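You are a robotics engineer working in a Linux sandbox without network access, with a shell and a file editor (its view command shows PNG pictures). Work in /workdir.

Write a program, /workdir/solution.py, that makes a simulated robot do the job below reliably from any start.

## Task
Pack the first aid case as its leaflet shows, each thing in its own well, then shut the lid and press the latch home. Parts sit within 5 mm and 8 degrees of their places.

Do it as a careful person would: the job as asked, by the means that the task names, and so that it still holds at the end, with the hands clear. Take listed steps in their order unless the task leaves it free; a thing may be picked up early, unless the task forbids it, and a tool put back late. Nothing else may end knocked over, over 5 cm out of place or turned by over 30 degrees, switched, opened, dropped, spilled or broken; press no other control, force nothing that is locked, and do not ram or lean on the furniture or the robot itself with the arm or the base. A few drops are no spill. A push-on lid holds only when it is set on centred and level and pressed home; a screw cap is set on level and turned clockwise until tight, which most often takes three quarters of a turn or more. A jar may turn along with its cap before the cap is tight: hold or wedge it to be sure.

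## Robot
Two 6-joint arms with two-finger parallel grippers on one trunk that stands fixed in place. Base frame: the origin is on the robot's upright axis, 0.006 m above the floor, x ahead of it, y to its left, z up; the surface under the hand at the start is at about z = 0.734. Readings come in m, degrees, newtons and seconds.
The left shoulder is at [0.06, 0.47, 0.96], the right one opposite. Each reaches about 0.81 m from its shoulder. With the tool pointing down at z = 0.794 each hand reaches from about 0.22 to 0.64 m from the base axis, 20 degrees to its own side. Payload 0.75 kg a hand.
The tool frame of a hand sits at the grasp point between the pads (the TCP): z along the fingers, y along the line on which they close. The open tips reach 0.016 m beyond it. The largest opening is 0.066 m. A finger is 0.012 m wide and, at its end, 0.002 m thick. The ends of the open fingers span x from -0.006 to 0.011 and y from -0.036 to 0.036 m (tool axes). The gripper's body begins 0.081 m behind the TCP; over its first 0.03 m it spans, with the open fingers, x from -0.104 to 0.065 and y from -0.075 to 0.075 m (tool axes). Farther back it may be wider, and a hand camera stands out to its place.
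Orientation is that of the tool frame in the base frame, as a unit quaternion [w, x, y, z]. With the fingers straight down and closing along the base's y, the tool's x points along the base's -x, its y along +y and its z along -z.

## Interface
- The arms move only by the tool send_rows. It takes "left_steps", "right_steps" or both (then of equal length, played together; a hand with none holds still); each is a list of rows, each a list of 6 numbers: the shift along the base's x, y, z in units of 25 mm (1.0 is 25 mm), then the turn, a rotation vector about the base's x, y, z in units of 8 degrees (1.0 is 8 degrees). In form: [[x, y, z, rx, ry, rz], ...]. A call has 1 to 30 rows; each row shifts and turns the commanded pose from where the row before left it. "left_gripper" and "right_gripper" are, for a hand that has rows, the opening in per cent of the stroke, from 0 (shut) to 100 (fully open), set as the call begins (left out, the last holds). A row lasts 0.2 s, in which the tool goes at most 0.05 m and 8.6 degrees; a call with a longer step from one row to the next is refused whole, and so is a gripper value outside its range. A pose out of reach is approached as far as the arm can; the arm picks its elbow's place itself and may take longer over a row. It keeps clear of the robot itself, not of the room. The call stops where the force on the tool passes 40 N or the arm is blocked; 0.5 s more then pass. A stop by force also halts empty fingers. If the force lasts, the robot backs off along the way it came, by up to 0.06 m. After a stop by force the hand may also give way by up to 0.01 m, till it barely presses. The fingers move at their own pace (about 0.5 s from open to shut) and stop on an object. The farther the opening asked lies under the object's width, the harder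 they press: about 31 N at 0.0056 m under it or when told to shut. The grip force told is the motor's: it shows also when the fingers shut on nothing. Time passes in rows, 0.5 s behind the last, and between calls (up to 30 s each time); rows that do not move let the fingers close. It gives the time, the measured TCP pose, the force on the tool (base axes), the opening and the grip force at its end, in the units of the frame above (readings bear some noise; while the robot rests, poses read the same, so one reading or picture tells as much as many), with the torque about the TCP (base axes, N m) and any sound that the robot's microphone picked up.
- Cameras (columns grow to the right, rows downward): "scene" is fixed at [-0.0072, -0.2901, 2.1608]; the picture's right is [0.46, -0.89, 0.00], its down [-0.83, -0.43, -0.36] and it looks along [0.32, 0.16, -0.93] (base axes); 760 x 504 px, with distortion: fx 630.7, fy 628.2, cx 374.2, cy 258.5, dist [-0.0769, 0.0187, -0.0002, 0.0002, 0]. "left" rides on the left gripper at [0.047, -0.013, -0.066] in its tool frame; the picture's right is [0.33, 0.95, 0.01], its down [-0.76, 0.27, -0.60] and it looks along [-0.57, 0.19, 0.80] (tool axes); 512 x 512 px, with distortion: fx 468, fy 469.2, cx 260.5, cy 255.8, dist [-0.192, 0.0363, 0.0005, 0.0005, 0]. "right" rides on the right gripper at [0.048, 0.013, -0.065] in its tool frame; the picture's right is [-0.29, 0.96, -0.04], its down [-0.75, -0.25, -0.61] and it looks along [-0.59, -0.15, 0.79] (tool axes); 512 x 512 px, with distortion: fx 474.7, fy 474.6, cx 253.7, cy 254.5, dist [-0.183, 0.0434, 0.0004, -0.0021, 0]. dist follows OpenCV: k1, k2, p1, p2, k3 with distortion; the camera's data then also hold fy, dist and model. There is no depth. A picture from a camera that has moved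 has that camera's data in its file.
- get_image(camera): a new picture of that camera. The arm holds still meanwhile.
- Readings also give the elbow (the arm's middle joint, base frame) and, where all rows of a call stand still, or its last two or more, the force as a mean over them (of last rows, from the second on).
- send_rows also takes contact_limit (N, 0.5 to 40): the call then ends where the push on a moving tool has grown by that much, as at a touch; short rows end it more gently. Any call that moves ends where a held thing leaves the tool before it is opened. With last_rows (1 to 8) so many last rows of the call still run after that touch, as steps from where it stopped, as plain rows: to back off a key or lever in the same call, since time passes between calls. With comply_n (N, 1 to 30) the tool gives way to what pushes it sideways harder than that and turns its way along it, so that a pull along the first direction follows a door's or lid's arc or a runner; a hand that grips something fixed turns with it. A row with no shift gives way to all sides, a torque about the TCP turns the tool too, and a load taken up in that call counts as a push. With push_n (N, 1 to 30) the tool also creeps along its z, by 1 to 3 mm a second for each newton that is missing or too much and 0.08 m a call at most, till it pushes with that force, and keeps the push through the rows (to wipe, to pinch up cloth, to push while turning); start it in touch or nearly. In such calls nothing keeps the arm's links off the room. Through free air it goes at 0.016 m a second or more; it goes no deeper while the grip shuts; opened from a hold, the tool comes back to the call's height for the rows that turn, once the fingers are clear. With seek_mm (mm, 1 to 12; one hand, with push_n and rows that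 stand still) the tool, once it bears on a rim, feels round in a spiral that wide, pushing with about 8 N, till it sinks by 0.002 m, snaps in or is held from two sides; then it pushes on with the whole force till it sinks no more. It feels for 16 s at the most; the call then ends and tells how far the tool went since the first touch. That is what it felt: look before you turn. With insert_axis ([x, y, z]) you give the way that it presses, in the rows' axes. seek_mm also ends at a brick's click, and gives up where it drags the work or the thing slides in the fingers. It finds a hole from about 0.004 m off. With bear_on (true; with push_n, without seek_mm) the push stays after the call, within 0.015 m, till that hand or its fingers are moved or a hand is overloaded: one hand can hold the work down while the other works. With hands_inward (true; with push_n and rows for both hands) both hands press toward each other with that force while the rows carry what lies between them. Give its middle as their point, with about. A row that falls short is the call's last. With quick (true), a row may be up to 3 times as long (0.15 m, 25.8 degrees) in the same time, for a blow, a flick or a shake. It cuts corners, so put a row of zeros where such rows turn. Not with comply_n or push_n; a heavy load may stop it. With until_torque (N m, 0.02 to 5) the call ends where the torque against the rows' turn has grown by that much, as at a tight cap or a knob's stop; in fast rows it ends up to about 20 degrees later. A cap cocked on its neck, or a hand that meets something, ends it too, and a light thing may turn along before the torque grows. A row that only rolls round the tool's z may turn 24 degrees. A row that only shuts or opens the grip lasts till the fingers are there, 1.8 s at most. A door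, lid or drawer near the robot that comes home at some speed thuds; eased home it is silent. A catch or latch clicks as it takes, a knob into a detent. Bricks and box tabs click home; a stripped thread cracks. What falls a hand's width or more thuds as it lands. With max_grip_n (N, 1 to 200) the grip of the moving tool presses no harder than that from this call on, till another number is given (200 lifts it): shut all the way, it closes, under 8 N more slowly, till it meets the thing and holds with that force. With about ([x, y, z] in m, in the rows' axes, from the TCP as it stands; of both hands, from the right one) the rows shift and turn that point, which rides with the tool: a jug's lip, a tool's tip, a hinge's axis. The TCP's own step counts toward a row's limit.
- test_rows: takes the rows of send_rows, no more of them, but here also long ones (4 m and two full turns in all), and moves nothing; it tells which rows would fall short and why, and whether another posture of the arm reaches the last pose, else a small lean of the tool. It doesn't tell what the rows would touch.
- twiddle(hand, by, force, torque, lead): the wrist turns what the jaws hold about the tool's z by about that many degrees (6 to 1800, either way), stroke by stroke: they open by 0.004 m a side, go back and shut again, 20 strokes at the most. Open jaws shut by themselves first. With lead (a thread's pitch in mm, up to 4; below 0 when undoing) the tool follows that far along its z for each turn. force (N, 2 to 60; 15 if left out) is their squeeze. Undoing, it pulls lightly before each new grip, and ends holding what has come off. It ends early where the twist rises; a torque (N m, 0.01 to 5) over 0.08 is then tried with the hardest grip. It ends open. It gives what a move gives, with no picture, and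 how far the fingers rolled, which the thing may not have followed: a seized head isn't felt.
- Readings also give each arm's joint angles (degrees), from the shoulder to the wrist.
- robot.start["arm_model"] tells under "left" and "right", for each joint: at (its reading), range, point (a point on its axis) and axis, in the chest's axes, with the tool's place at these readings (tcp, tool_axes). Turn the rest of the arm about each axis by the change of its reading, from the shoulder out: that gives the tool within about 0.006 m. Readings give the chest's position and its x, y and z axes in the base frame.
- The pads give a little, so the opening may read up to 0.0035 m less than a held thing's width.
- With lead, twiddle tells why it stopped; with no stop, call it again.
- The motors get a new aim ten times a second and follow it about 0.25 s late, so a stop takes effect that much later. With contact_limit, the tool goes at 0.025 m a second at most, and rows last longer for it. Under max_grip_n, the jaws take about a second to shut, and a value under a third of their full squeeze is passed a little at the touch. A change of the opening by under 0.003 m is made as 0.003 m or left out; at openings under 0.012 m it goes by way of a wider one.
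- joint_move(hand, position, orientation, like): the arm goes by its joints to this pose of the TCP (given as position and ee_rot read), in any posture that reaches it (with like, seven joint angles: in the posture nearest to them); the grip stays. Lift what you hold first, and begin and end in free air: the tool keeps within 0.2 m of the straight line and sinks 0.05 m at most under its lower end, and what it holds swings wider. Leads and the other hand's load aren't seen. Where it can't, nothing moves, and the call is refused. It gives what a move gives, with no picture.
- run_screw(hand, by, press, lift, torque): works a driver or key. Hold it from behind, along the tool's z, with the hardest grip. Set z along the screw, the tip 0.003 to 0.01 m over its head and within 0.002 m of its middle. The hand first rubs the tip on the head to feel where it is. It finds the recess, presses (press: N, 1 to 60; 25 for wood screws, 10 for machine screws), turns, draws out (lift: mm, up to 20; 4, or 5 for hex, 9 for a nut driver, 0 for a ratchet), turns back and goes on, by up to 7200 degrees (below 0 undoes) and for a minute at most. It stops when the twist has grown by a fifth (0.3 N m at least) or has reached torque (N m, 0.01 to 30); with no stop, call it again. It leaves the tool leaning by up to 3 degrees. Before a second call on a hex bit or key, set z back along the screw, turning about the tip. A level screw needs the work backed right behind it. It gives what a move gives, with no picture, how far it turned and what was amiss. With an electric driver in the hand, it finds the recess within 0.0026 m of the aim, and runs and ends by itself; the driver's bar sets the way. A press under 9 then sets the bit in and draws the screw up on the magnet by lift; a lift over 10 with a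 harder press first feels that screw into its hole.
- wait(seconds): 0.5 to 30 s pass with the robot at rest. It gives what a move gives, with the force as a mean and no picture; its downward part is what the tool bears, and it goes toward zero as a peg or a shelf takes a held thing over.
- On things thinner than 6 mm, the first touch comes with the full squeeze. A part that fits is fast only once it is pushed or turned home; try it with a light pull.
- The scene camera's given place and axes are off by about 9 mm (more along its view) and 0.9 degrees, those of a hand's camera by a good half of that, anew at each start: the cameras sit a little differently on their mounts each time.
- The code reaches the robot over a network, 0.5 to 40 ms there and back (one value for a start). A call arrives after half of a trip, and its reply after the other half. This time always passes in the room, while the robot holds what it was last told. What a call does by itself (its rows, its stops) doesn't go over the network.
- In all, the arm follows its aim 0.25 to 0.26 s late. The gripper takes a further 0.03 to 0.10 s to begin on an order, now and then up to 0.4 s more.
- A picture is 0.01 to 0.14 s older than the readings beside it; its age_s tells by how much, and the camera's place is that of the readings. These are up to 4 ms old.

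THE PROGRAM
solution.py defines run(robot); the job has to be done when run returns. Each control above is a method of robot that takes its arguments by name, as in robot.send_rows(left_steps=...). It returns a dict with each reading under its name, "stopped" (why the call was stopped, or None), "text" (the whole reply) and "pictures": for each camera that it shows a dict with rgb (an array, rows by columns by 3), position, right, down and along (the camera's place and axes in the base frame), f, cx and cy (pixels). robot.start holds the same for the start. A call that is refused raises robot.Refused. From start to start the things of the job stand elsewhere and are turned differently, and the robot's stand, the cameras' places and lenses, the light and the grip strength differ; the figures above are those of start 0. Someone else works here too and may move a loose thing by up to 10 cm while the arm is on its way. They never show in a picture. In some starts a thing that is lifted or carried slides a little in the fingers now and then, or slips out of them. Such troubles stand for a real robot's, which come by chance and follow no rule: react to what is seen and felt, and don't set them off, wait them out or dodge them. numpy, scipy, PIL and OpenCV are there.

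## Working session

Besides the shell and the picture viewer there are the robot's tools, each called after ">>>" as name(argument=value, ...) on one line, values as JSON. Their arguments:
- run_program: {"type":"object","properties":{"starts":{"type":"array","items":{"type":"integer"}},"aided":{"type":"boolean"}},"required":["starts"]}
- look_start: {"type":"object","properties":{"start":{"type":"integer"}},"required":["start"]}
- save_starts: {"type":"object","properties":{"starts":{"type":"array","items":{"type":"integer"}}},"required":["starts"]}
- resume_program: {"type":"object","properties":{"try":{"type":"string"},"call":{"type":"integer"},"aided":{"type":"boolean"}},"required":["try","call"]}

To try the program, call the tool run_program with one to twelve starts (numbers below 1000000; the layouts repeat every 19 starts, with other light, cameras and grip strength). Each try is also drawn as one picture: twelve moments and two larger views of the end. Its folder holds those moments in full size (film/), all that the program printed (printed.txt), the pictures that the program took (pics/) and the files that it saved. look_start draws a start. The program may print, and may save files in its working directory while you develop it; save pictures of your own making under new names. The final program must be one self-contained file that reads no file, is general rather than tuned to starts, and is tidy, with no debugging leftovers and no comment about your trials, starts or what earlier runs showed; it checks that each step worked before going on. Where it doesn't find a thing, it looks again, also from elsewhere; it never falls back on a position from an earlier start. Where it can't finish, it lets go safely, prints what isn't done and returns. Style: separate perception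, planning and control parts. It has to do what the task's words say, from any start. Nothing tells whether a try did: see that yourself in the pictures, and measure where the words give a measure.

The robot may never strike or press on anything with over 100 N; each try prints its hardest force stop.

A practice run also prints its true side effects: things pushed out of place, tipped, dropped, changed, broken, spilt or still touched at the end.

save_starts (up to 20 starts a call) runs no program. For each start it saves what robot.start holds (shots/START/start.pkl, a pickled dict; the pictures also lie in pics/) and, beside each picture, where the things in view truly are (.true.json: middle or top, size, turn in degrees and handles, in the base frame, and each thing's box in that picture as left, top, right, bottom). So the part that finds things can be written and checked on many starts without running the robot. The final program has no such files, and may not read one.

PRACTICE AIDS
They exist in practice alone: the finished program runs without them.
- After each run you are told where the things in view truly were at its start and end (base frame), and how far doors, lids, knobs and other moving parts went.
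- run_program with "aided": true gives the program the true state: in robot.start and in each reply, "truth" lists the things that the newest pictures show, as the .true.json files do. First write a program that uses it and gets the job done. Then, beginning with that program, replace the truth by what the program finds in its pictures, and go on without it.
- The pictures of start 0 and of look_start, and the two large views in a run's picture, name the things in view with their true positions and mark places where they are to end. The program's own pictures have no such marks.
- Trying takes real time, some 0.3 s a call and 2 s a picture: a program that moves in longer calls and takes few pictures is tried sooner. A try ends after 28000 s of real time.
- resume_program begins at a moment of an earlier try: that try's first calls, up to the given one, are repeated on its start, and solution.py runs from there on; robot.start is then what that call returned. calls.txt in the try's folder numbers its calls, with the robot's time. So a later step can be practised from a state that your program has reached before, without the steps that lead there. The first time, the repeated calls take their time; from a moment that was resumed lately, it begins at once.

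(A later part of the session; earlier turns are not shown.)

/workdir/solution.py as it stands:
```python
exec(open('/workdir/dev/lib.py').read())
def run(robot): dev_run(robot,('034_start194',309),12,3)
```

```bash
cd /workdir && cat src/70_job.py src/90_run.py
```

```text
PARKED = np.array([14, -20, 85, 0, 110, 0]) * DEG
ON_TABLE, IN_GRIP, TUMBLED = doubt(4, 4, 0.4, 0.3, 0.3, 6), doubt(1.5, 0.6, 1.5, 2, 3, 2), doubt(5, 5, 5, 10, 10, 10)


class Hands:
    """Moves the two arms about and looks at things with them."""

    def __init__(self, robot, world, motion, eyes):
        self.world, self.motion, self.eyes = world, motion, eyes
        self.arms = {hand: Arm(robot, world, hand) for hand in HANDS}

    def grip(self, hand, opening, squeeze=None):
        return self.arms[hand].grip(opening, squeeze)

    def slide(self, hand, tool, pace=0.02, **options):
        self.arms[hand].follow([self.motion.line(hand, self.world.tool(hand), tool)], pace, **options)

    def settle(self, hand, tool, within):
        """Go to a pose and correct what the joints' friction leaves over."""
        for attempt in range(4):
            miss = self.world.tool(hand)[:3, 3] - tool[:3, 3]
            if np.linalg.norm(miss * [1, 1, 0.4]) < within:
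                break
            if attempt and np.linalg.norm(miss) > 8 * MM:
                raise Setback("something is in the hand's way")
            self.slide(hand, tool, 0.01, learning=0.6)

    def go(self, hand, q):
        route = self.motion.route(hand, q)
        if route is None:
            raise Setback("no free way for the arm")
        self.arms[hand].follow([via[None] for via in route])

    def way_out(self, hand, tool, without=(), least=0.03, grazes=(1,)):
        body, obstacles = Body.now(self.world, hand), Obstacles.around(self.world, without)
        for graze in grazes:
            if (pose := self.motion.way_out(body, obstacles, tool, least, graze * MM)) is not None:
                return pose
        raise Setback("no room for the hand")

    def back_off(self, hand, tool, without=()):
        return shift(*self.motion.back_off(Body.now(self.world, hand), Obstacles.around(self.world, without), tool))

    def withdraw(self, hand, without=()):
        self.slide(hand, self.way_out(hand, self.world.tool(hand), without, 0.02, (1, 3, 8, 20, 100)), 0.012)

    def park(self, hand):
        if travel(self.world.joints(hand), PARKED * MIRROR[hand]) > 0.05:
            self.go(hand, PARKED * MIRROR[hand])

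    def rise(self, hand):
        """Go straight up as far as there is room, to pass over whatever may stand near, and park."""
        world = self.world
        tools = shift(z=np.arange(0, world.table + 0.16 - world.tool(hand)[2, 3], 0.01)) @ world.tool(hand)
        q = solve_joints(hand, tools)
        gap = Obstacles.around(world, arm=other_hand(hand)).clearance(Body.now(world, hand), q)
        clear = (gap >= np.minimum(gap[:1], 0.01)) & np.isfinite(self.motion.strain(hand, q)) & (travel(q, q[:1]) < 0.35)
        if clear[:3].sum() == 3:
            self.slide(hand, tools[np.logical_and.accumulate(clear)][-1])
        self.park(hand)

    def look_at(self, hand, points, distance, least=0.0, **preferences):
        """A view of the points from a good place, or None if the hand can get to none."""
        if not self.world.load(hand) and self.world.stances[hand].opening < STROKE - 4 * MM:
            self.grip(hand, STROKE)
        for q, share in self.motion.viewpoints(hand, points, distance, **preferences)[:5]:
            if share > least and self.motion.route(hand, q):
                self.go(hand, q)
                return self.eyes.take(hand)
        return None


class Survey:
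    """Finds out where everything is, and how the arms err."""

    def __init__(self, world, hands, eyes, finder):
        self.world, self.hands, self.eyes, self.finder = world, hands, eyes, finder

    def take_stock(self):
        """Find whatever has not been found yet or has gone astray."""
        world = self.world
        views = [] if world.leaflet else self.begin()
        for thing in [thing for thing in world.things if thing.astray]:
            for hand in HANDS:
                self.hands.rise(hand)
            (self.find_case_again if thing.kind is CASE else self.find_again)(thing)
        self.search(views)
        world.unknown = 0.0

    def begin(self):
        """Find the case, the table and the leaflet; gives the views taken on the way."""
        world, views = self.world, []
        world.things = []
        for hand in HANDS:
            self.hands.slide(hand, shift(z=max(1.15 - world.tool(hand)[2, 3], 0.01)) @ world.tool(hand))
        for hand in HANDS:
            self.hands.park(hand)
        area = np.mgrid[0.27:0.8:0.035, -0.78:0.6:0.035, 0:1].reshape(3, -1).T + (world.table + 0.015) * Z
        for y, hand in itertools.product((0, -0.2, 0.2, -0.4, 0.4), HANDS):
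            self.hands.park(other_hand(hand))
            patch = area[np.linalg.norm(area[:, :2] - area[:, :2].mean(0) - (0, y), axis=1) < 0.25]
            if view := self.hands.look_at(hand, patch, 0.45, effort=0.05):
                views.append(view)
                if self.finder.things([CASE], [view], doubt(10, 10, 0.3, 0.1, 0.1, 5)):
                    break
        else:
            raise Setback("the case is nowhere to be seen", 10)
        world.loosen(world.first(CASE), doubt(40, 40, 0, 0, 0, 6))
        self.eyes.confirm(view, world.first(CASE))
        for hand in (view.hand, other_hand(view.hand)):
            views += self.calibrate(hand)
        list(self.sweep(area, views, 0.45, 8))
        self.finder.desk(views)
        self.finder.leaflet(views)
        world.unknown = 0.125
        return views

    def calibrate(self, hand):
        """Look at the case with the wrist turned in many ways."""
        case, views, good = self.world.first(CASE), [], 0
        for roll in (0, 70, 140, -70, -140, -30, 30, 100, -100):
            near = np.array([45, 0, 70, 0, 90, roll]) * DEG * MIRROR[hand]
            view = self.hands.look_at(hand, self.world.points(case), 0.38, near=near, effort=1.0)
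            if view:
                views.append(view)
                good += bool(self.eyes.confirm(view, case))
            if good == 5:
                break
        self.hands.park(hand)
        return views

    def sweep(self, area, views, distance, most):
        """Adds views, and yields them, till nearly all free points of the area are seen twice."""
        world = self.world
        if world.first(CASE):
            local = carry(scaled(inverse(world.within(CASE, np.eye(4))), 1), area)
            area = area[(block_distance(local - CASE_BULK.middle, CASE_BULK.blocks[0, 3:]) > 0.01) | (local[:, 2] > 0.04)]
        seen = sum((self.eyes.in_sight(view, area) for view in views), np.zeros(len(area)))
        for _ in range(most):
            wanted = np.vstack([area[seen < 2], area[seen < 1]])
            if len(wanted) < 0.03 * len(area) + 1:
                break
            left = wanted[:, 1] > -0.03
            hand = HANDS[int(left.mean() < 0.5)]
            self.hands.park(other_hand(hand))
            view = self.hands.look_at(hand, wanted[left == (hand == "left")], distance, effort=0.05)
            if view:
                views.append(view)
                seen += self.eyes.in_sight(view, area)
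                yield view

    def search(self, views):
        """Find all that is missing on the table, and make sure of each thing by a closer look."""
        world = self.world
        area = carry(shift(z=world.table + 0.015) @ world.desk, np.mgrid[-0.33:0.25:0.03, -0.58:0.59:0.03, 0:1].reshape(3, -1).T)
        behind = carry(inverse(world.leaflet[1]), area)
        area = area[(behind[:, 2] > 0) | (np.abs(behind[:, 1]) > world.leaflet[0].half[1])]
        for distance in (0.4, 0.33, 0.28, 0.28):
            self.make_sure(self.finder.things(world.missing(), views, ON_TABLE))
            if not world.missing():
                return
            views = list(self.sweep(area, [], distance, 10))
        raise Setback("not found: " + ", ".join(kind.name for kind in world.missing()), 10)

    def find_case_again(self, case):
        world, places = self.world, []
        world.unknown = 0.3
        for hand in 2 * HANDS:
            self.hands.park(other_hand(hand))
            if view := self.hands.look_at(hand, world.points(case), 0.45, unlike=places):
                places.append(world.camera(view)[:3, 3])
                if self.finder.moved_case(view):
                    case.astray, world.unknown = False, 0.125
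                    return
        raise Setback("the case is nowhere to be seen", 10)

    def find_again(self, thing):
        """Look for a thing around where it was, then in the case; if that fails, it counts as missing."""
        world, kind = self.world, thing.kind
        place, contents = world.pose(thing)[:3, 3] * [1, 1, 0], world.contents(thing)
        world.things = [other for other in world.things if other is not thing and other not in contents]
        around = np.mgrid[-0.12:0.13:0.03, -0.12:0.13:0.03, 0:1].reshape(3, -1).T
        around = around[np.linalg.norm(around, axis=1) < 0.135] + place + (world.table + 0.015) * Z
        world.unknown = 0.125
        self.make_sure(self.finder.things([kind], list(self.sweep(around, [], 0.32, 4)), ON_TABLE))
        if kind in world.missing():
            inside = carry(world.within(CASE, np.eye(4)), np.mgrid[-0.11:0.12:0.02, -0.06:0.07:0.02, 0.07:0.12:0.04].reshape(3, -1).T)
            self.make_sure(self.finder.things([kind], list(self.sweep(inside, [], 0.28, 3)), TUMBLED, True))
            for found, seat in itertools.product(world.all(kind), SEATS):
                if seat.kind is kind and not found.seat and seat.takes(world.pose(found), world.seat_pose(seat)):
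                    world.put(found, world.pose(found), doubt(*seat.play), world.first(seat.holder))
                    found.seat = seat
        for other in contents:
            other.holder = world.first(kind) if other.holder is thing else other.holder
        world.things += contents * bool(world.first(kind))

    def make_sure(self, things):
        world, waiting = self.world, sorted(things, key=lambda thing: self.world.pose(thing)[1, 3])
        doubted = []
        while waiting:
            first = waiting[0]
            place = world.pose(first)[:3, 3]
            group = [thing for thing in waiting if np.linalg.norm(world.pose(thing)[:3, 3] - place) < 0.15 and first not in doubted]
            hand = HANDS[int(place[1] < 0)]
            self.hands.park(other_hand(hand))
            view = self.hands.look_at(hand, np.vstack([world.points(thing, most=20) for thing in group + [first]]), 0.26)
            if view:
                self.eyes.confirm(view, world.first(CASE))
                waiting = [thing for thing in waiting if not self.eyes.certain(view, thing)]
            if first in waiting and first in doubted:
                waiting.remove(first)
                world.things.remove(first)
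            doubted.append(first)


class Packer:
    """Carries out single moves of things."""

    def __init__(self, world, hands, eyes, planner):
        self.world, self.hands, self.eyes, self.planner = world, hands, eyes, planner
        self.widths = dict.fromkeys(HANDS, 0.0)  # of what each hand gripped last

    def review(self, view, thing):
        """Check the case and the loose things in a view; tells whether `thing` is where it should be."""
        world = self.world
        others = [other for other in world.things if other is not thing and (other.holder is None or other.kind is TRAY)]
        for other in others:
            self.eyes.confirm(view, other)
        return self.eyes.confirm(view, thing)

    def seize(self, move):
        world, hands, hand, thing = self.world, self.hands, move.hand, move.thing
        hands.park(other_hand(hand))
        planned = world.pose(thing)
        world.loosen(thing, doubt(2, 2, 0, 0, 0, 2))
        view = hands.look_at(hand, world.points(thing), 0.13 + 1.5 * thing.kind.shape.reach,
                             near=solve_joints(hand, planned @ move.grip), effort=1.0, slant=(0, 60))
        if view and self.review(view, thing) is False:
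            raise lost(thing)
        obstacles = Obstacles.around(world, [thing, *move.nudged] if move.width > 0.01 else [])
        plays = np.array([12] if move.nudged else [24, 18, 12]) * MM
        plays = plays if np.allclose(move.grip, move.held) else np.array([STROKE])
        hands.grip(hand, hands.motion.opening(hand, obstacles, world.pose(thing) @ move.grip, move.width + plays))
        back = hands.back_off(hand, world.pose(thing) @ move.grip, move.nudged)
        hands.go(hand, solve_joints(hand, hands.way_out(hand, back @ world.pose(thing) @ move.grip, move.nudged, 0.02)))
        hands.slide(hand, back @ world.pose(thing) @ move.grip, 0.012, learning=0.7)
        if self.review(self.eyes.take(hand), thing) is False:
            raise lost(thing)
        hands.settle(hand, world.pose(thing) @ move.grip, 1.3 * MM)
        self.widths[hand] = move.width
        width = hands.grip(hand, 0.0, thing.kind.squeeze)
        self.widths[hand] = max(width, move.width)
        if not max(move.width - (27 if thing.kind.soft else 20) * MM, MM) < width < move.width + 8 * MM:
            raise Setback(f"the grip on the {thing.kind.name} failed")

    def pick(self, move):
        world, hand, thing = self.world, move.hand, move.thing
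        self.seize(move)
        slip = to_step(inverse(world.tool(hand)) @ world.pose(thing) @ move.held) * [1, 0, 1, 0, 1, 0]
        world.put(thing, world.tool(hand) @ to_pose(slip) @ inverse(move.held), IN_GRIP * (1 + thing.kind.soft), hand)
        thing.seat = None

    def slide_case(self, move):
        world, hands, hand, case = self.world, self.hands, move.hand, move.thing
        self.seize(move)
        grip, before = inverse(world.pose(case)) @ world.tool(hand), world.pose(case)
        try:
            hands.slide(hand, shift(z=-MM) @ move.goal @ shift(z=(before - move.goal)[2, 3]) @ grip, 0.008, learning=0.0)
        finally:
            hands.grip(hand, move.width + PICK_PLAY)
            step = to_step(inverse(before) @ world.tool(hand) @ inverse(grip)) * [1, 1, 0, 0, 0, 1]
            world.put(case, before @ to_pose(step), doubt(7, 7, 0.3, 0.1, 0.1, 7))
        hands.slide(hand, hands.back_off(hand, world.tool(hand)) @ world.tool(hand), 0.012)
        hands.withdraw(hand)

    def inspect_load(self, hand):
        """Measure with the hand's own camera how the held thing sits in the fingers."""
        world, arm, thing = self.world, self.hands.arms[hand], self.world.load(hand)
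        view = self.eyes.take(hand)
        for spread in (doubt(0.7, 0.2, 0.7, 0.4, 1.5, 0.4), doubt(5, 0.5, 5, 1.5, 8, 1.5)):
            world.loosen(thing, spread)
            if seen := self.review(view, thing):
                break
        if not arm.holds() or not (seen or arm.presses(0.7)):
            world.put(thing, world.pose(thing), ON_TABLE)
            raise lost(thing)

    def witness(self, hand, seat, enough):
        """Let the other hand look at the held thing from the side, till its foot's place is known well enough."""
        world, thing, holder = self.world, self.world.load(hand), self.world.first(seat.holder)
        foot = np.r_[inverse(world.pose(thing))[:3, 2] * -seat.kind.rests[seat.rest][2, 3], 1]
        world.loosen(thing, thing.kind.soft * doubt(1, 1, 1, 2, 2, 1))
        for _ in range(1 + 2 * thing.kind.soft):
            spread = world.uncertainty(lambda state: (inverse(world.pose(holder, state)) @ world.pose(thing, state) @ foot)[:, :2])
            sizes, axes = np.linalg.eigh(spread)
            if np.sqrt(sizes[1]) < enough:
                break
            points = np.vstack([world.points(thing, most=50), world.points(world.first(CASE), most=15)])
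            arc = np.arange(0, 181, 30)[:, None] * DEG
            blind = points.mean(0) + np.cos(arc) * (world.pose(holder)[:3, :2] @ axes[:, 1]) + np.sin(arc) * Z
            view = self.hands.look_at(other_hand(hand), points, 0.22, 0.1, slant=(25, 80), rises=(-0.05, 0.0, 0.05),
                                      effort=0.05, unlike=blind)
            if view and self.review(view, thing) is False:
                world.loosen(thing, 2 * IN_GRIP)
                self.eyes.confirm(view, thing)

    def measure_load(self, hand, seat, enough):
        """Tells how far the held thing turns out to have shifted in the fingers."""
        thing = self.world.load(hand)
        before = self.world.in_hand(thing)
        self.inspect_load(hand)
        if seat:
            self.witness(hand, seat, enough)
        return offset(thing.kind, before, self.world.in_hand(thing))

    def place(self, move):
        world, hands, hand, thing, goal = self.world, self.hands, move.hand, move.thing, move.goal
        seat = goal if isinstance(goal, Seat) else None

        def holder():
            return world.holder_pose(seat) if seat else shift(z=world.table)

        def aim(lift):
            return shift(z=lift) @ holder() @ target @ inverse(world.in_hand(thing))

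        hands.withdraw(hand, move.nudged)
        self.inspect_load(hand)
        for attempt in range(5):
            pose = self.planner.placing(thing, move.width, goal)
            if pose is None:
                raise Setback(f"the {thing.kind.name} sits badly in the fingers")
            target, lift = inverse(holder()) @ pose, 0.012
            if seat:
                bottom = world.points(thing, world.seat_pose(seat))[:, 2].min()
                lift = max(bottom + seat.depth * MM * world.scale - world.points(thing, pose)[:, 2].min() + 0.006, 0.0)
            hands.park(other_hand(hand))
            hands.go(hand, solve_joints(hand, hands.way_out(hand, aim(lift), least=0.02)))
            if self.measure_load(hand, seat, 2.5 * MM) > 3 * MM and attempt < 2:
                continue
            hands.park(other_hand(hand))
            entry = world.tool(hand)[:3, 3] - aim(lift)[:3, 3]
            for part in (0.8, 0.3, 0.0)[int(np.linalg.norm(entry) < 0.05):]:
                hands.slide(hand, shift(*part * entry * [part, part, 1]) @ aim(lift), 0.012, learning=0.7)
            if seat:
                self.measure_load(hand, seat, (0.45 + 0.2 * seat.play[0]) * MM)
                hands.settle(hand, aim(lift), 0.8 * MM)
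            if self.lower(hand, aim, lift):
                break
            hands.slide(hand, aim(lift), 0.01)
            hands.park(other_hand(hand))
            hands.withdraw(hand)
        else:
            raise Setback(f"the {thing.kind.name} won't go in")
        self.let_go(move, seat)

    def lower(self, hand, aim, lift):
        """Lower the held thing by stages; tells whether it went all the way."""
        height = (lift - 0.02) * (lift > 0.028)
        self.hands.slide(hand, aim(height), 0.006, learning=0.0)
        self.inspect_load(hand)
        if self.world.tool(hand)[2, 3] - aim(height)[2, 3] > max(0.4 * (lift - height), 5 * MM):
            return False
        if height:
            self.hands.slide(hand, aim(0.0), 0.008, learning=0.0)
        return True

    def let_go(self, move, seat):
        world, hands, hand, thing = self.world, self.hands, move.hand, move.thing
        pose = world.pose(thing)
        obstacles, openings = Obstacles.around(world), move.width + thing.kind.release + np.array([11, 7, 3, 0]) * MM
        opening = hands.grip(hand, hands.motion.opening(hand, obstacles, world.tool(hand), openings))
        ideal = (world.seat_pose(seat) if seat else move.goal) @ thing.kind.symmetry
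        ideal = ideal[np.argmin(np.linalg.norm(ideal - pose, axis=(1, 2)))]
        world.put(thing, ideal, doubt(2.5, 2.5, 2.5, 3, 3, 3) if seat else ON_TABLE, seat and world.first(seat.holder))
        if opening < move.width + 3 * MM:
            hands.slide(hand, shift(z=0.01) @ world.tool(hand), 0.006, learning=0.0)
            hands.grip(hand, hands.motion.opening(hand, obstacles, world.tool(hand), openings + 4 * MM))
        hands.park(other_hand(hand))
        hands.slide(hand, hands.back_off(hand, world.tool(hand)) @ world.tool(hand), 0.012)
        hands.withdraw(hand)

    def verify(self, move):
        thing = move.thing
        for _ in range(2):
            view = self.hands.look_at(move.hand, self.world.points(thing), 0.15 + 1.5 * thing.kind.shape.reach)
            if view and self.review(view, thing):
                return
        raise lost(thing)

    def verify_seat(self, hand, thing, seat):
        """Weigh, in one view or more, whether the thing sits in its seat or askew."""
        world, views = self.world, []
        ideal = scaled(seat.pose, world.scale)
        for _ in range(3):
            view = self.hands.look_at(hand, world.points(thing), 0.14 + 1.5 * thing.kind.shape.reach, slant=(10, 45),
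                                      unlike=[world.camera(view)[:3, 3] for view in views])
            if not view:
                break
            views.append(view)
            self.review(view, thing.holder)
            seated, _ = self.eyes.suppose(views, thing, ideal, doubt(*seat.play))
            free, pose = self.eyes.suppose(views, thing, ideal, doubt(4, 4, 5, 5, 5, 5))
            close = seat.takes(pose, ideal)
            if seated > 0.27 and seated > free * (0.8 if close or len(views) > 1 else 1):
                world.put(thing, world.seat_pose(seat), doubt(*seat.play), thing.holder)
                self.eyes.confirm(view, thing)
                thing.seat = seat
                return
        if not views or free < (0.25 if close else 0.35):
            raise lost(thing)
        world.put(thing, world.holder_pose(seat) @ pose, doubt(1, 1, 1, 1, 1, 1), thing.holder)
        if not close:
            raise Setback(f"the {thing.kind.name} sits askew")
        thing.seat = seat

    def free(self, hand):
        """After a setback: put down what the hand holds, and bring it out into the open."""
        world, hands, thing = self.world, self.hands, self.world.load(hand)
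        width = self.widths[hand]
        if thing:
            self.inspect_load(hand)
            for rests in (thing.kind.rests[:1], thing.kind.rests):
                spots = self.planner.spots(thing, Obstacles.around(world), rests)
                goal = self.planner.placing(thing, width, spots) if len(spots) else None
                if goal is not None:
                    move = Move(thing, hand, None, None, width, goal, 0.0)
                    self.place(move)
                    return self.verify(move)
            raise Setback(f"there is no place to put the {thing.kind.name} down")
        astray = [thing for thing in world.things if thing.astray and thing.kind is not CASE]
        obstacles = Obstacles.around(world, astray)
        if hands.arms[hand].gripped is not None:
            hands.grip(hand, hands.motion.opening(hand, obstacles, world.tool(hand), width + np.array([16, 12, 8]) * MM))
        if obstacles.clearance(Body.now(world, hand), world.joints(hand)[None])[0] < 0.015:
            hands.withdraw(hand, astray)

    def carry_out(self, move):
        if move.thing.kind is CASE:
            self.slide_case(move)
        else:
            self.pick(move)
            self.place(move)
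        if isinstance(move.goal, Seat):
            self.verify_seat(move.hand, move.thing, move.goal)
        else:
            self.verify(move)


PATIENCE = 25  # how many setbacks the job puts up with


class Job:
    def __init__(self, robot):
        self.world = world = World(robot.start)
        eyes, motion = Eyes(robot, world), MotionPlanner(world)
        finder, closing = Finder(world, eyes), ClosingPlanner(world, motion)
        self.planner = PackingPlanner(world, motion)
        self.case_planner = CasePlanner(world, self.planner, closing)
        self.hands = Hands(robot, world, motion, eyes)
        self.survey = Survey(world, self.hands, eyes, finder)
        self.packer = Packer(world, self.hands, eyes, self.planner)
        self.closer = Closer(world, self.hands, eyes, finder, closing)
        self.arranged = self.closed = False

    def carry_out(self, moves):
        for move in moves:
            self.packer.carry_out(move)

    def make_room(self, urgent):
        moves = self.case_planner.moves(urgent)
        if not moves:
            raise Setback("no hand can get at the next piece of work", 4)
        self.carry_out(moves)

    def work(self):
        """Put right what a setback has left, and do the rest of the job."""
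        for hand in HANDS:
            self.packer.free(hand)
        self.survey.take_stock()
        if not self.arranged:
            self.carry_out(self.case_planner.moves())
            self.arranged = True
        while not all(self.world.filled(seat) for seat in SEATS):
            if move := self.planner.packing_move() or self.planner.freeing_move():
                self.carry_out([move])
            else:
                self.make_room(self.planner.pairs())
        while not self.closed:
            self.closed = self.closer.close()
            if not self.closed:
                self.make_room([LID])
        for hand in HANDS:
            self.hands.park(hand)

    def give_up(self):
        """Put down what the hands hold, clear them and tell what is left."""
        for hand in 2 * HANDS:
            with suppress(Setback):
                self.packer.free(hand)
                self.hands.park(hand)
        left = [f"packing the {seat.kind.name}" for seat in SEATS if not self.world.filled(seat)]
        left += ["shutting the lid"] * bool(self.world.lid > 4 * DEG) + ["pressing the latch home"] * (not self.closed)
        print(f"Not done: {', '.join(left) or 'parking the hands'}.")


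def run(robot):
    job, patience = Job(robot), PATIENCE
    while patience > 0:
        try:
            job.work()
            print("The case is packed, shut and latched.")
            return
        except Setback as setback:
            patience -= setback.gravity
            print(f"Setback: {setback}.")
    job.give_up()
```

```bash
cd /workdir && cat dev/harness.py dev/stub.sh dev/lib.py; cat src/20_things.py
```

```text
import io,traceback
from collections import Counter
class Pk(pickle.Pickler):
    def persistent_id(s,o):
        if isinstance(o,Kind): return ('k',o.name)
        if isinstance(o,Seat): return ('s',SEATS.index(o))
        if isinstance(o,type) and globals().get(o.__name__) is o: return ('c',o.__name__)
        if isinstance(o,Recorder): return ('r',0)
class Up(pickle.Unpickler):
    def persistent_load(s,p): return {'k':{**KINDS,'latch':LATCH},'s':SEATS,'c':globals(),'r':[getattr(s,'robot',None)]}[p[0]][p[1]]
def dumps(o): f=io.BytesIO(); Pk(f).dump(o); return f.getvalue()
def loads(b,robot=None): u=Up(io.BytesIO(b)); u.robot=robot; return u.load()
def snap(w):
    L=w.lenses; w.lenses=None; b=dumps(w); w.lenses=L; return b
class G: flags=[]; moves=999; log=None; r=None; job=None; pic=0
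def log(*a):
    if G.log: print(f'[{G.r.n}]',*a,file=G.log,flush=True)
def mm(v): return ' '.join(f'{x*1e3:.1f}' for x in v)
def dg(v): return ' '.join(f'{x/DEG:.1f}' for x in v)
def st6(T): s=to_step(T); return f'({mm(s[:3])} | {dg(s[3:])})'
def short(k): return {'small':k.name[6:10],'first':'case','lift ':'tray','plast':'reel','red b':'pot'}.get(k.name[:5],k.name[:5].strip())
def hook(cls,name):
    def deco(f):
        old=getattr(cls,name); setattr(cls,name,lambda s,*a,**k:f(old,s,*a,**k))
    return deco
def install():
    @hook(Eyes,'take')
    def _(old,s,hand):
        v=old(s,hand); G.r.note('view',dict(n=G.r.n,world=snap(s.world),gain=v.picture.gain.copy(),tag=sys._getframe(2).f_code.co_name)); log('PIC',hand[0],*[f.name for f in traceback.extract_stack()[:-2] if ('70_' in f.filename or '80_' in f.filename) and f.name!='look_at'][-2:]); return v
    @hook(Eyes,'examine')
    def _(old,s,v,t,*a):
        m=old(s,v,t,*a)
        if m and sys._getframe(2).f_code.co_name not in('_try','suppose') and sys._getframe(3).f_code.co_name!='suppose' and (t.holder or t.kind is CASE or m.score<.3 or m.surprise>4 or t is getattr(G,'thing',0)): log(f'   {short(t.kind)} sc {m.score:.2f} col {m.colour:.2f} sh {m.share:.2f} n {m.count} sur {m.surprise:.1f}')
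        return m
    @hook(Eyes,'suppose')
    def _(old,s,V,t,p,sp):
        r=old(s,V,t,p,sp); log(f'   suppose {len(V)} {r[0]:.2f}',mm((r[1]-p)[:3,3]),dg([twist(t.kind,r[1],p)])); return r
    @hook(Arm,'follow')
    def _(old,s,legs,*a,**k):
        q0=s.world.stances[s.hand].q; T0=s.world.tool(s.hand)
        try: old(s,legs,*a,**k)
        finally:
            T=tool_pose(s.hand,legs[-1][-1]); W=s.world.tool(s.hand); who=sys._getframe(3).f_code.co_name
            if who not in('look_at','park'): log(' move',s.hand[0],who,'by',mm(T[:3,3]-T0[:3,3]),'miss',mm(W[:3,3]-T[:3,3]),'|',dg(to_step(W@inverse(T))[3:]),'F',np.round(s.reply[s.hand+'_force']),'w',s.reply[s.hand+'_width'],s.reply['stopped'] or '',s.reply.get('sound') or '')
            G.r.note('follow',dict(h=s.hand,who=who,q0=q0,goal=legs[-1][-1],got=s.world.joints(s.hand),lead=s.lead))
    @hook(Arm,'grip')
    def _(old,s,o,*a,**k):
        r=old(s,o,*a,**k); log(f' grip {s.hand[0]} {o*1e3:.1f} -> {r*1e3:.1f}',s.reply[s.hand+'_gripper_force'],s.reply.get('sound') or ''); return r
    @hook(Packer,'inspect_load')
    def _(old,s,h,*a):
        t=s.world.load(h); b=s.world.in_hand(t); r=old(s,h,*a); log(' load shift',st6(shift(*-PAD)@s.world.in_hand(t)@inverse(b)@shift(*PAD))); return r
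    @hook(Packer,'witness')
    def _(old,s,h,seat,*a):
        w=s.world; t=w.load(h); f=lambda:inverse(w.holder_pose(seat))@w.pose(t); b=f(); r=old(s,h,seat,*a); log(' witness shift',mm(f()[:3,3]-b[:3,3]),'|',dg(to_step(f()@inverse(b))[3:])); return r
    @hook(Packer,'let_go')
    def _(old,s,m,seat):
        w=s.world
        if seat: H=inverse(w.holder_pose(seat)); log(' release at',mm((H@w.pose(m.thing)-H@w.seat_pose(seat))[:3,3]),dg([twist(m.thing.kind,w.pose(m.thing),w.seat_pose(seat))]),'tilt',dg([np.arccos(-w.tool(m.hand)[2,2])]))
        return old(s,m,seat)
    @hook(Packer,'carry_out')
    def _(old,s,m):
        G.moves-=1
        if G.moves<0: raise StopIteration
        w=s.world; checkpoint(); G.thing=m.thing; txt=f'{short(m.thing.kind)} {m.hand[0]} {"seat" if isinstance(m.goal,Seat) else "spot"} c{m.cost:.0f}'; log('MOVE',txt,'grip',st6(m.grip),'cpu',round(time.process_time())); n=G.r.n
        try: old(s,m)
        finally:
            if isinstance(m.goal,Seat) and m.thing in w.things: H=inverse(w.holder_pose(m.goal)); txt+=' ['+mm((H@w.pose(m.thing)-H@w.seat_pose(m.goal))[:3,3])+' / '+dg([twist(m.thing.kind,w.pose(m.thing),w.seat_pose(m.goal))])+']'
            if isinstance(m.goal,Seat) and G.r.truth: t=true_offsets(G.r.truth,[m.goal],start_no())[0]; txt+=' TRUE '+t; G.flags+=[t]*('!' in t)
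            log('DONE',txt,repr(sys.exc_info()[1] or ''))
def checkpoint():
    os.makedirs('ck',exist_ok=True); import zlib; open(f'ck/{G.r.n}.pkl','wb').write(zlib.compress(dumps(G.job),1))
def load_job(d,n,robot=None):
    import zlib; return loads(zlib.decompress(open(f'/workdir/runs/{d}/ck/{n}.pkl','rb').read()),robot)
def begin(robot,resume=None):
    G.r=Recorder(robot); G.log=open('log.txt','w'); install()
    if resume: G.job=load_job(*resume,G.r); G.r.n=resume[1]; refresh(G.job)
    else: G.job=Job(G.r)
    return G.job
World.ghosts=[]
def views_of(d,want=None):
    """(call number, world before the view was used, view, reply)"""
    for n,kw,o in records(d):
        if n=='get_image': last=o; h=kw['camera']
        elif n=='note' and kw=='view' and (want is None or o['n'] in want):
            w=loads(o['world']); p=Picture(last['pictures'][h]); p.hide_fingers(w.mount(h),w.stances[h].opening); p.gain=o['gain']; v=View(h,p,w.stances,classify(p)); v.tag=o['tag']; yield o['n'],w,v,last
            if want is not None and o['n']>=max(want): return
def survey_report(w,s):
    """errors of found things against the truth, after removing the best rigid plane motion"""
    T=[(KINDS[t['name']],item_pose(t,s)) for t in truths(s) if t['name'] in KINDS]; P=[]
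    for t in w.things:
        c=[p for k,p in T if k is t.kind]
        if c: P.append((t,w.pose(t),min(c,key=lambda p:np.linalg.norm((p-w.pose(t))[:2,3]))))
    if not P: return 'nothing'
    d=np.array([(a-b)[:3,3] for t,a,b in P]); m=np.median(d,0)
    out=f'n {len(w.things)} scale {w.scale-SC[s%19]:+.3f} med {mm(m)} '
    for (t,a,b),e in zip(P,d-m):
        if np.linalg.norm(e)>.005 or twist(t.kind,a,b)>3*DEG: out+=f'{short(t.kind)} {np.linalg.norm(e)*1e3:.0f}/{twist(t.kind,a,b)/DEG:.0f} '
    return out+' missing '+','.join(short(k) for k in w.missing())
def start_no(): return int(os.getcwd().split('start')[-1])
def refresh(job):
    """give an old checkpoint the parts that the code has gained since"""
    w=job.world; w.ghosts=getattr(w,'ghosts',[])
    if not hasattr(job,'closer'):
        C=ClosingPlanner(w,job.hands.motion); job.survey.finder=Finder(w,job.survey.eyes); job.case_planner=CasePlanner(w,job.planner,C)
        job.closer=Closer(w,job.hands,job.survey.eyes,job.survey.finder,C); job.arranged=any(t.seat for t in w.things); job.closed=False
    if not hasattr(job.packer,'widths'):
        job.packer.widths=dict.fromkeys(HANDS,.03)
        for h,a in job.hands.arms.items():
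            q=job.world.stances[h].q; old=tool_pose(h,q-np.array([0,.18,.04,.6,.3,0])*DEG*weight_torques(h,q)+np.array([.16,1.08,.3,.14,.18,.17])*DEG*a.lead); new=a._command(q,a.lead); a.command=a.command@inverse(old)@new; a.learning=1.
    for a in job.hands.arms.values(): a.gripped=getattr(a,'gripped',None)
def cached_case_moves(job,key):
    f=f'/workdir/tmp/casemoves_{key}.pkl'; w=job.world
    if not os.path.exists(f): ms=job.case_planner.moves(); open(f,'wb').write(dumps([(w.things.index(m.thing),m) for m in ms]))
    ms=loads(open(f,'rb').read())
    for i,m in ms: m.thing=w.things[i]
    return [m for i,m in ms]

def dev_run(robot,resume=None,patience=8,moves=999):
    job=begin(robot,resume); out=[]; G.moves=moves
    try:
        while patience>0:
            try: job.work(); out.append('DONE'); break
            except Setback as e:
                patience-=e.gravity; where=[f.name for f in traceback.extract_tb(e.__traceback__) if 'src' in f.filename][2:]
                log('SETBACK',e,where); checkpoint(); out.append(f'{G.r.n}:{str(e)[:50]}@{where[-2:]}')
    except Exception as e: out.append(repr(e)[:100]); log(traceback.format_exc())
    checkpoint(); log('END'); print(' | '.join(out+G.flags),G.r.n,round(time.process_time()))

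def true_offsets(truth,seats,s):
    """true offset of the things from their seats, in the holder's axes"""
    out=[]; sc=SC[s%19]
    for seat in seats:
        hs=[t for t in truth if t['name']==seat.holder.name]; ts=[t for t in truth if t['name']==seat.kind.name]
        if not hs or not ts: out.append(short(seat.kind)+'?'); continue
        h=hs[0]; H=shift(h['centre'][0],h['centre'][1],h['foot_top_z'][0])@turn(2,h['yaw']*DEG)
        if seat.holder is CASE: H=H@shift(0,-2*MM*sc,2.5*MM*sc)
        mid=(scaled(seat.pose,sc)@np.r_[seat.kind.shape.middle*sc,1])[:3]
        t=min(ts,key=lambda t:np.linalg.norm(carry(inverse(H),np.array([t['centre']]))[0]-mid)); e=carry(inverse(H),np.array([t['centre']]))[0]-mid
        if 'corners' in t:
            c=np.array(t['corners']); a=unit(max([c[1]-c[0]+c[2]-c[3],c[2]-c[1]+c[3]-c[0]],key=np.linalg.norm)); ang=np.arccos(min(1,abs(a@(H@seat.pose)[:3,2])))/DEG*(seat.kind is SHORT_BANDAGE)
        else:
            ang=t.get('tilt',0); ang=min(ang,180-ang)
            if not seat.kind.round: ang=np.hypot(ang,(t['yaw']-h['yaw']+90)%180-90)
        out.append(f'{short(seat.kind)} {e[0]*1e3:.0f},{e[1]*1e3:.0f},{e[2]*1e3:.0f}/{ang:.0f}'+'!'*bool(np.linalg.norm(e)>4.5*MM or ang>6.5))
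    return out
#!/bin/bash
# stub.sh [DIR CALL [MOVES]]
cat > /workdir/solution.py <<E
exec(open('/workdir/dev/lib.py').read())
def run(robot): dev_run(robot,$([ -n "$1" ] && echo "('$1',$2)" || echo None),${PAT:-12},${3:-999})
E
import sys,os,pickle,time,json,glob,functools
os.environ['OMP_NUM_THREADS']=os.environ['OPENBLAS_NUM_THREADS']='1'
for _f in sorted(glob.glob('/workdir/src/*.py')): exec(compile(open(_f).read(),_f,'exec'))
np.set_printoptions(suppress=True,linewidth=200,precision=3)
SC=[1.0339,1.0125,0.9924,0.969,0.973,0.9887,0.9441,0.9869,0.939,0.9576,1.0191,0.9761,0.9829,0.9842,0.9451,0.9663,0.9483,0.971,0.9623]
exec(open('/workdir/dev/data.py').read())
exec(open('/workdir/dev/rec.py').read())
exec(compile(open('/workdir/dev/harness.py').read(),'harness','exec'))
@dataclass
class Grasps:
    """Tool poses in a thing's frame, with the width gripped and how poor a hold each gives."""
    poses: np.ndarray
    widths: np.ndarray
    costs: np.ndarray

    @classmethod
    def around(cls, shape, contacts, tilts, backs=(0,)):
        """From contacts (frame with y across the jaws, width, cost), tilted about that y.

        With `backs` the contact comes that much nearer to the fingertips than the pads' middle.
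        """
        rows = [(frame @ turn(1, tilt * DEG) @ DOWN @ shift(*-PAD - back * MM * Z), width * MM, cost + 0.08 * back)
                for frame, width, cost in contacts for tilt in tilts for back in backs]
        poses, widths, costs = (np.array(column) for column in zip(*rows))
        points = carry(inverse(poses), shape.edges[::3, :3])
        behind = points[..., 2] < np.where(points[..., 0] > 0.03, -0.05, -0.064)
        clear = ~np.any(behind & (points[..., 0] < 0.07) & (points[..., 0] > -0.03), 1)
        for number in np.flatnonzero(clear):
            tips = [finger_points(side, widths[number] + 8 * MM, np.arange(-24, 17, 4)) for side in (-1, 1)]
            tips = carry(poses[number], np.reshape(tips, (-1, 3)))
            clear[number] = block_distance(tips[:, None] - shape.blocks[:, :3], shape.blocks[:, 3:]).min() > 3 * MM
        return cls(poses[clear], widths[clear], costs[clear])


@dataclass(eq=False)
class Kind:
    name: str
    shape: Shape
    rests: list = field(default_factory=lambda: [np.eye(4)])  # on a level top, the usual one first
    symmetry: np.ndarray = field(default_factory=lambda: np.eye(4)[None])
    grasps: Grasps = None
    squeeze: float = 20.0
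    release: float = 5 * MM  # how far over its width they must open to let it go
    round: bool = False
    soft: bool = False

    @property
    def proof(self):
        """The share of its edges that must show to tell it for sure; white things have nothing else."""
        return {TRAY: 0.55, WHITE_CARTON: 0.45, CASE: 0.5}.get(self, 0.28)


def carton(name, size, colour):
    x, y, z = np.array(size) / 2
    shape = Shape(2.0).box((-x, x), (-y, y), (-z, z), colour).finish()
    contacts = []
    for facing, width, length in ((turn(2, np.pi / 2), 2 * x, y), (np.eye(4), 2 * y, x)):
        for along in np.linspace(10 - length, length - 10, 1 + 2 * int(length / 18)) if width < 55 else ():
            for depth, cost in ((2, 1.0), (7, 0.3), (14, 0.0)):
                contacts.append((facing @ shift(along * MM, 0, (z - depth) * MM), width,
                                 cost + (along / 40) ** 2 + (width > 48)))
    rests = [shift(z=z * MM), shift(z=x * MM) @ turn(1, np.pi / 2), shift(z=y * MM) @ turn(0, np.pi / 2)]
    return Kind(name, shape, rests, turn(2, np.array([0, np.pi])),
                Grasps.around(shape, contacts, np.arange(-70, 71, 5)), squeeze=8.0)


def cylinder(name, profile, posts, holds, backs=(0,), lies=False, either_end=False, facets=10, **traits):
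    """A round thing; `posts` enclose it, `holds` are heights to grip at, with width and cost.

    It may be put down rolled by a multiple of `facets` degrees.
    """
    shape = Shape(2.0).lathe(profile)
    for radius, heights in posts:
        shape.post(0, 0, radius, heights)
    shape.finish()
    rests = [shift(z=shape.half[2]), shift(z=(posts[0][0] - 1.2 * lies) * MM) @ turn(1, np.pi / 2)]
    symmetry = turn(2, np.arange(0, 360, facets) * DEG)
    if either_end:
        symmetry = np.concatenate([symmetry, DOWN @ symmetry])
    contacts = [(shift(z=height * MM) @ turn(2, roll * DEG), width, cost)
                for height, width, cost in holds for roll in range(0, facets, 10)]
    return Kind(name, shape, rests[::-1] if lies else rests, symmetry,
                Grasps.around(shape, contacts, np.arange(-112.5, 113, 7.5), backs), round=True, **traits)


def bottle(name, colour):
    profile = [(0, -58.6, colour, 0), (21.9, -58.6, colour, 1), (22, -29.9, colour, 0), (22.5, -29.9, GREY, 1),
               (22.5, 16, GREY, 1), (22, 16, colour, 0), (22, 20, colour, 0), (18.9, 33, colour, 0),
               (12.2, 40.5, colour, 0), (12, 42, colour, 0), (14.2, 42, WHITE, 1), (14.2, 57, WHITE, 0),
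               (13.1, 58.8, WHITE, 1), (0, 58.8, WHITE, 0)]
    return cylinder(name, profile, [(22.2, (-58.6, 30)), (14.2, (30, 58.6))], [(50, 28.4, 0.0), (5, 44.4, 1.0)])


def bandage(name, radius, half, holds, backs, **traits):
    upper = [(radius + 0.8, 13.8, WHITE, 1), (radius, 13.8, BEIGE, 0), (radius, half - 2.1, BEIGE, 0),
             (radius - 2.1, half, BEIGE, 1), (0, half, BEIGE, 0)]
    profile = [(r, -z, BEIGE, sharp) for r, z, _, sharp in upper[::-1]] + upper
    return cylinder(name, profile, [(radius, (-half, half))], [(height, 2 * radius, cost) for height, cost in holds],
                    backs, lies=True, either_end=True, soft=True, squeeze=2.0, **traits)


def pot():
    profile = [(0, -22.2, RED, 0), (20.5, -22.2, RED, 1), (20.5, -11.1, RED, 0), (21, -11.1, GREY, 1),
               (21, 8, GREY, 1), (21.1, 20.6, RED, 0), (19.9, 22.1, RED, 1), (0, 22.1, RED, 0)]
    return cylinder("red balm pot", profile, [(20.7, (-22.2, 22.2))], [(20, 41.4, 0.8), (15, 41.4, 0.0), (5, 41.4, 0.2)])


def reel():
    profile = [(9.3, -12.3, RED, 0), (10.0, -13.3, RED, 1), (19.2, -13.3, RED, 1), (19.2, -11.7, RED, 0), (19.2, 11.7, GREY, 0),
               (19.2, 13.3, RED, 1), (10.0, 13.3, RED, 1), (9.3, 12.3, RED, 0), (9.3, -12.3, GREY, 0)]
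    return cylinder("plaster tape reel", profile, [(19.2, (-13.3, 13.3))], [(9, 38.4, 0.3), (4, 38.4, 0.0)], (0, 5), either_end=True)


def tray():
    shape = Shape().tub(59.6, 76.9, 27.6, 3, LILAC).box((19.1, 21.5), (-74.4, 74.4), (3, 27.6), LILAC)
    shape.box((-57.1, 19.1), (-1.2, 1.2), (3, 25.6), LILAC)
    peg = [(7.9, 3, LILAC, 1), (7.9, 17.2, LILAC, 1), (4.9, 21.1, LILAC, 1), (0, 21.1, LILAC, 0)]
    for side in (-1, 1):
        shape.box((21.5, 57.1), (35.1 * side - 1.2, 35.1 * side + 1.2), (3, 23.6), LILAC)
        shape.lathe(peg, -19.7, 37.6 * side).post(-19.7, 37.6 * side, 7.9, (3, 21.1))
    contacts = [(shift(x * MM, 0, 19 * MM), WALL, abs(x) / 15) for x in (0, -12, -24)]
    contacts += [(shift(20.3 * MM, y * MM, 19 * MM) @ turn(2, np.pi / 2), WALL, 1.5) for y in (-18, 18)]
    contacts += [(frame @ turn(2, np.pi), width, cost) for frame, width, cost in contacts]
    return Kind("lift out tray", shape.finish(), squeeze=200.0,
                grasps=Grasps.around(shape, contacts, np.arange(-55, 56, 5)))


def case():
    shape = Shape().tub(133, 81.1, RIM, FLOOR, WHITE).box((-7.75, -5.1), (-78.7, 78.7), (FLOOR, 76.1), WHITE)
    for ys in ((-78.7, -73.9), (73.9, 78.7)):
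        shape.faces((-130, -7.8), ys, (58.7, LEDGE), WHITE)
        shape.block((-130, -7.8), ys, (58.7, LEDGE)).outline((-130, -7.8), ys, LEDGE)
    wells = [(16.75, y, 20, 20, 47.7, BEIGE) for y in (-51.35, 0, 51.35)]
    wells += [(57.3, 0, 19.5, 41.7, 37.6, YELLOW), (-36.6, 32.6, 19.45, 30.3, 18.7, PURPLE),
              (-91.8, 0, 27.35, 58.9, 18.7, GREY)]
    for x, y, a, b, top, colour in wells:
        shape.walls((x - a, x + a), (y - b, y + b), (FLOOR, top), 3.2, colour)
        shape.frame((x - a, x + a), (y - b, y + b), (FLOOR, top))
        for z in (FLOOR, top - 1.6):
            shape.outline((x - a + 3.2, x + a - 3.2), (y - b + 3.2, y + b - 3.2), z)
    rings = [(103.75, 39.5, 26.3, 42.7, BLUE), (103.75, -39.5, 26.3, 42.7, BROWN), (-36.6, -34.6, 25, 18.7, RED)]
    for x, y, r, top, colour in rings:
        profile = [(r, FLOOR, colour, 1), (r, top, colour, 1), (r - 1.5, top, colour, 0),
                   (r - 2.9, top - 2, colour, 1), (r - 2.9, FLOOR, colour, 1)]
        shape.lathe(profile, x, y).post(x, y, r, (FLOOR, top), 2.9)
    contacts = [(shift(-6.4 * MM, y * MM, 66 * MM) @ turn(2, np.pi / 2), abs(y) / 50) for y in (-40, 0, 40)]
    contacts += [(shift(x * MM, -79.9 * MM, 85 * MM), 1 + abs(x) / 80) for x in (-80, -40, 20, 60)]
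    contacts += [(shift(x * MM, y * MM, 82 * MM) @ turn(2, np.pi / 2), 2.0) for x in (-131.8, 131.8) for y in (-40, 0)]
    contacts = [(frame @ turn(2, flip), WALL, cost) for frame, cost in contacts for flip in (0, np.pi)]
    return Kind("first aid case", shape.finish(), [shift(z=2.5 * MM)], squeeze=200.0,
                grasps=Grasps.around(shape, contacts, np.arange(-60, 61, 10)))


def latch():
    shape = Shape(1.5).box((-38, 38), (-5.8, -3.2), (-34, 3.1), GREEN)
    shape.faces((-38, 38), (-3.2, 3), (-3, 3), GREEN)
    for a, b in ((11.6, 4.2), (4.2, 11.6)):
        shape.faces((-a, a), (-6, -5.8), (-13.2 - b, -13.2 + b), WHITE)
    arm = np.array([(0, 0, 11.6), (4.2, 0, 11.6), (4.2, 0, 4.2), (11.6, 0, 4.2), (11.6, 0, 0)])
    for mirror, k in itertools.product(itertools.product((-1, 1), (1,), (-1, 1)), range(4)):
        shape.line(*arm[k:k + 2] * mirror + (0, -6, -13.2))
    return Kind("latch", shape.finish())


FLOOR, LEDGE, RIM = 4.0, 61.6, 93.05
HINGE, LATCH_PIVOT = shift(0, 83.6 * MM, 95.5 * MM), shift(0, -169.3 * MM, 10.8 * MM)
LID = Shape().box((-133, 133), (-165, -2.5), (-2.5, 41), WHITE).block((-56, 56), (-92, -35), (41, 56)).finish()
LATCH_FACE = np.array([0, -5.8, -27]) * MM  # where the latch is pressed
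CASE_BULK = Shape().box((-133, 133), (-88, 88), (-2, RIM), WHITE).finish()
CASE, LATCH, TRAY, POT, REEL = case(), latch(), tray(), pot(), reel()
WHITE_CARTON = carton("white dressing carton", (45.4, 108.5, 35.5), WHITE)
PURPLE_CARTON = carton("purple lozenge carton", (29.6, 51.3, 49.3), PURPLE)
YELLOW_CARTON = carton("yellow plaster carton", (29.6, 73.9, 76.9), YELLOW)
SALINE, ANTISEPTIC = bottle("small saline bottle", (150, 190, 225)), bottle("small antiseptic bottle", BROWN)
LONG_BANDAGE = bandage("long crepe bandage", 14.9, 49.3, [(39, 0.4), (32, 0.1), (22, 0.0)], (0, 4), release=2 * MM)
SHORT_BANDAGE = bandage("short crepe bandage", 13.9, 29.6, [(0, 0.0)], (0,), facets=180, release=-2 * MM)


@dataclass(eq=False)
class Seat:
    """Where a thing belongs in its holder, and the ways in which it may be let go there."""
    kind: Kind
    holder: Kind
    foot: tuple  # the middle of its underside
    depth: float  # how far its well or peg guides it
    leans: tuple = ()  # degrees that it may still lean when let go
    gaps: tuple = (0,)  # how far above the bottom it may be let go
    fall: float = 0.1  # the cost of each mm of that
    rest: int = 0
    facing: float = 0.0
    play: tuple = (1, 1, 0.7, 1, 1, 2)  # mm and degrees

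    @property
    def pose(self):
        return shift(*np.array(self.foot) * MM) @ turn(2, self.facing) @ self.kind.rests[self.rest]

    def takes(self, pose, ideal):
        """Whether a thing at this pose can only be in the seat."""
        miss = (pose - ideal)[:3, 3] / MM
        return (np.hypot(*miss[:2]) < 2 + 2.5 * self.play[0] and abs(miss[2]) < 2.5 + 0.15 * self.depth
                and twist(self.kind, pose, ideal) < (3 + 2 * max(self.play[3:])) * DEG)

    def releases(self):
        """Poses in the holder and their costs."""
        tips = [(0, 0)] + list(itertools.product(self.leans, np.arange(0, 360, 45 if self.kind.round else 90)))
        foot, rows = shift(*np.array(self.foot) * MM), []
        for (lean, towards), gap in itertools.product(tips, self.gaps):
            tip = turn(2, towards * DEG) @ turn(1, lean * DEG) @ turn(2, -towards * DEG)
            pose = foot @ tip @ inverse(foot) @ self.pose
            sunk = [carry(p, self.kind.shape.edges[:, :3])[:, 2].min() for p in (self.pose, pose)]
            rows.append((shift(z=gap * MM + sunk[0] - sunk[1]) @ pose, 0.2 * lean + self.fall * (gap - self.gaps[0])))
        return (np.array(column) for column in zip(*rows))


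# The leaflet's steps in their order; within a step the order is free.
STEPS = (
    [Seat(WHITE_CARTON, CASE, (-91.8, 0, FLOOR), 14.7, (4, 8, 12), (0, 8, 17, 26, 35)),
     Seat(PURPLE_CARTON, CASE, (-36.6, 32.6, FLOOR), 14.7, (4, 8), (0, 8, 17, 26)),
     Seat(POT, CASE, (-36.6, -34.6, FLOOR), 14.7, (4, 8), (0, 8, 17, 26))],
    [Seat(YELLOW_CARTON, CASE, (57.3, 0, FLOOR), 33.6, (3,), (2, 10, 18))],
    [Seat(LONG_BANDAGE, CASE, (16.75, y, FLOOR), 43.7, (), (5, 13, 24), rest=1, play=(2.2, 2.2, 1, 3, 3, 2))
     for y in (51.35, 0, -51.35)],
    [Seat(SALINE, CASE, (103.75, 39.5, FLOOR), 38.7, (), (1, 10)),
     Seat(ANTISEPTIC, CASE, (103.75, -39.5, FLOOR), 38.7, (), (1, 10))],
    [Seat(TRAY, CASE, (-69.2, 0, LEDGE), RIM - LEDGE)],
    [Seat(SHORT_BANDAGE, TRAY, (39.3, 0, 3), 24.6, (), (14, 17, 20, 24), fall=0.3, facing=np.pi / 2,
          play=(3, 3, 1, 1, 1, 4)),
     *(Seat(REEL, TRAY, (-19.7, y, 3), 18.1, (), (1, 6, 12)) for y in (37.6, -37.6))],
)
TRAY_SEAT = STEPS[4][0]
SEATS = [seat for step in STEPS for seat in step]
DESK = np.array([0.35, 0.6])  # half the table's top


def lid_pose(angle):
    return HINGE @ turn(0, -np.asarray(angle))


def latch_pose(lid, angle):
    return lid_pose(lid) @ LATCH_PIVOT @ turn(0, -np.asarray(angle))


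def cover_angles(pose):
    """How far lid and latch stand open, from the latch's pose in the case."""
    lid = wrap(heading(LATCH_PIVOT[1:3, 3]) - heading((pose - HINGE)[1:3, 3]))
    return lid, wrap(-heading(pose[1:3, 1]) - lid)


def leaflet_shape(width):
    """The leaflet's board; it leans back from its lower edge, which lies along y."""
    return Shape(8.0).box((0, 0.75 * width / MM), (-width / 2 / MM, width / 2 / MM), (-4, 0), PAPER).finish()


LEAFLET_LEAN = turn(1, -62 * DEG)
```

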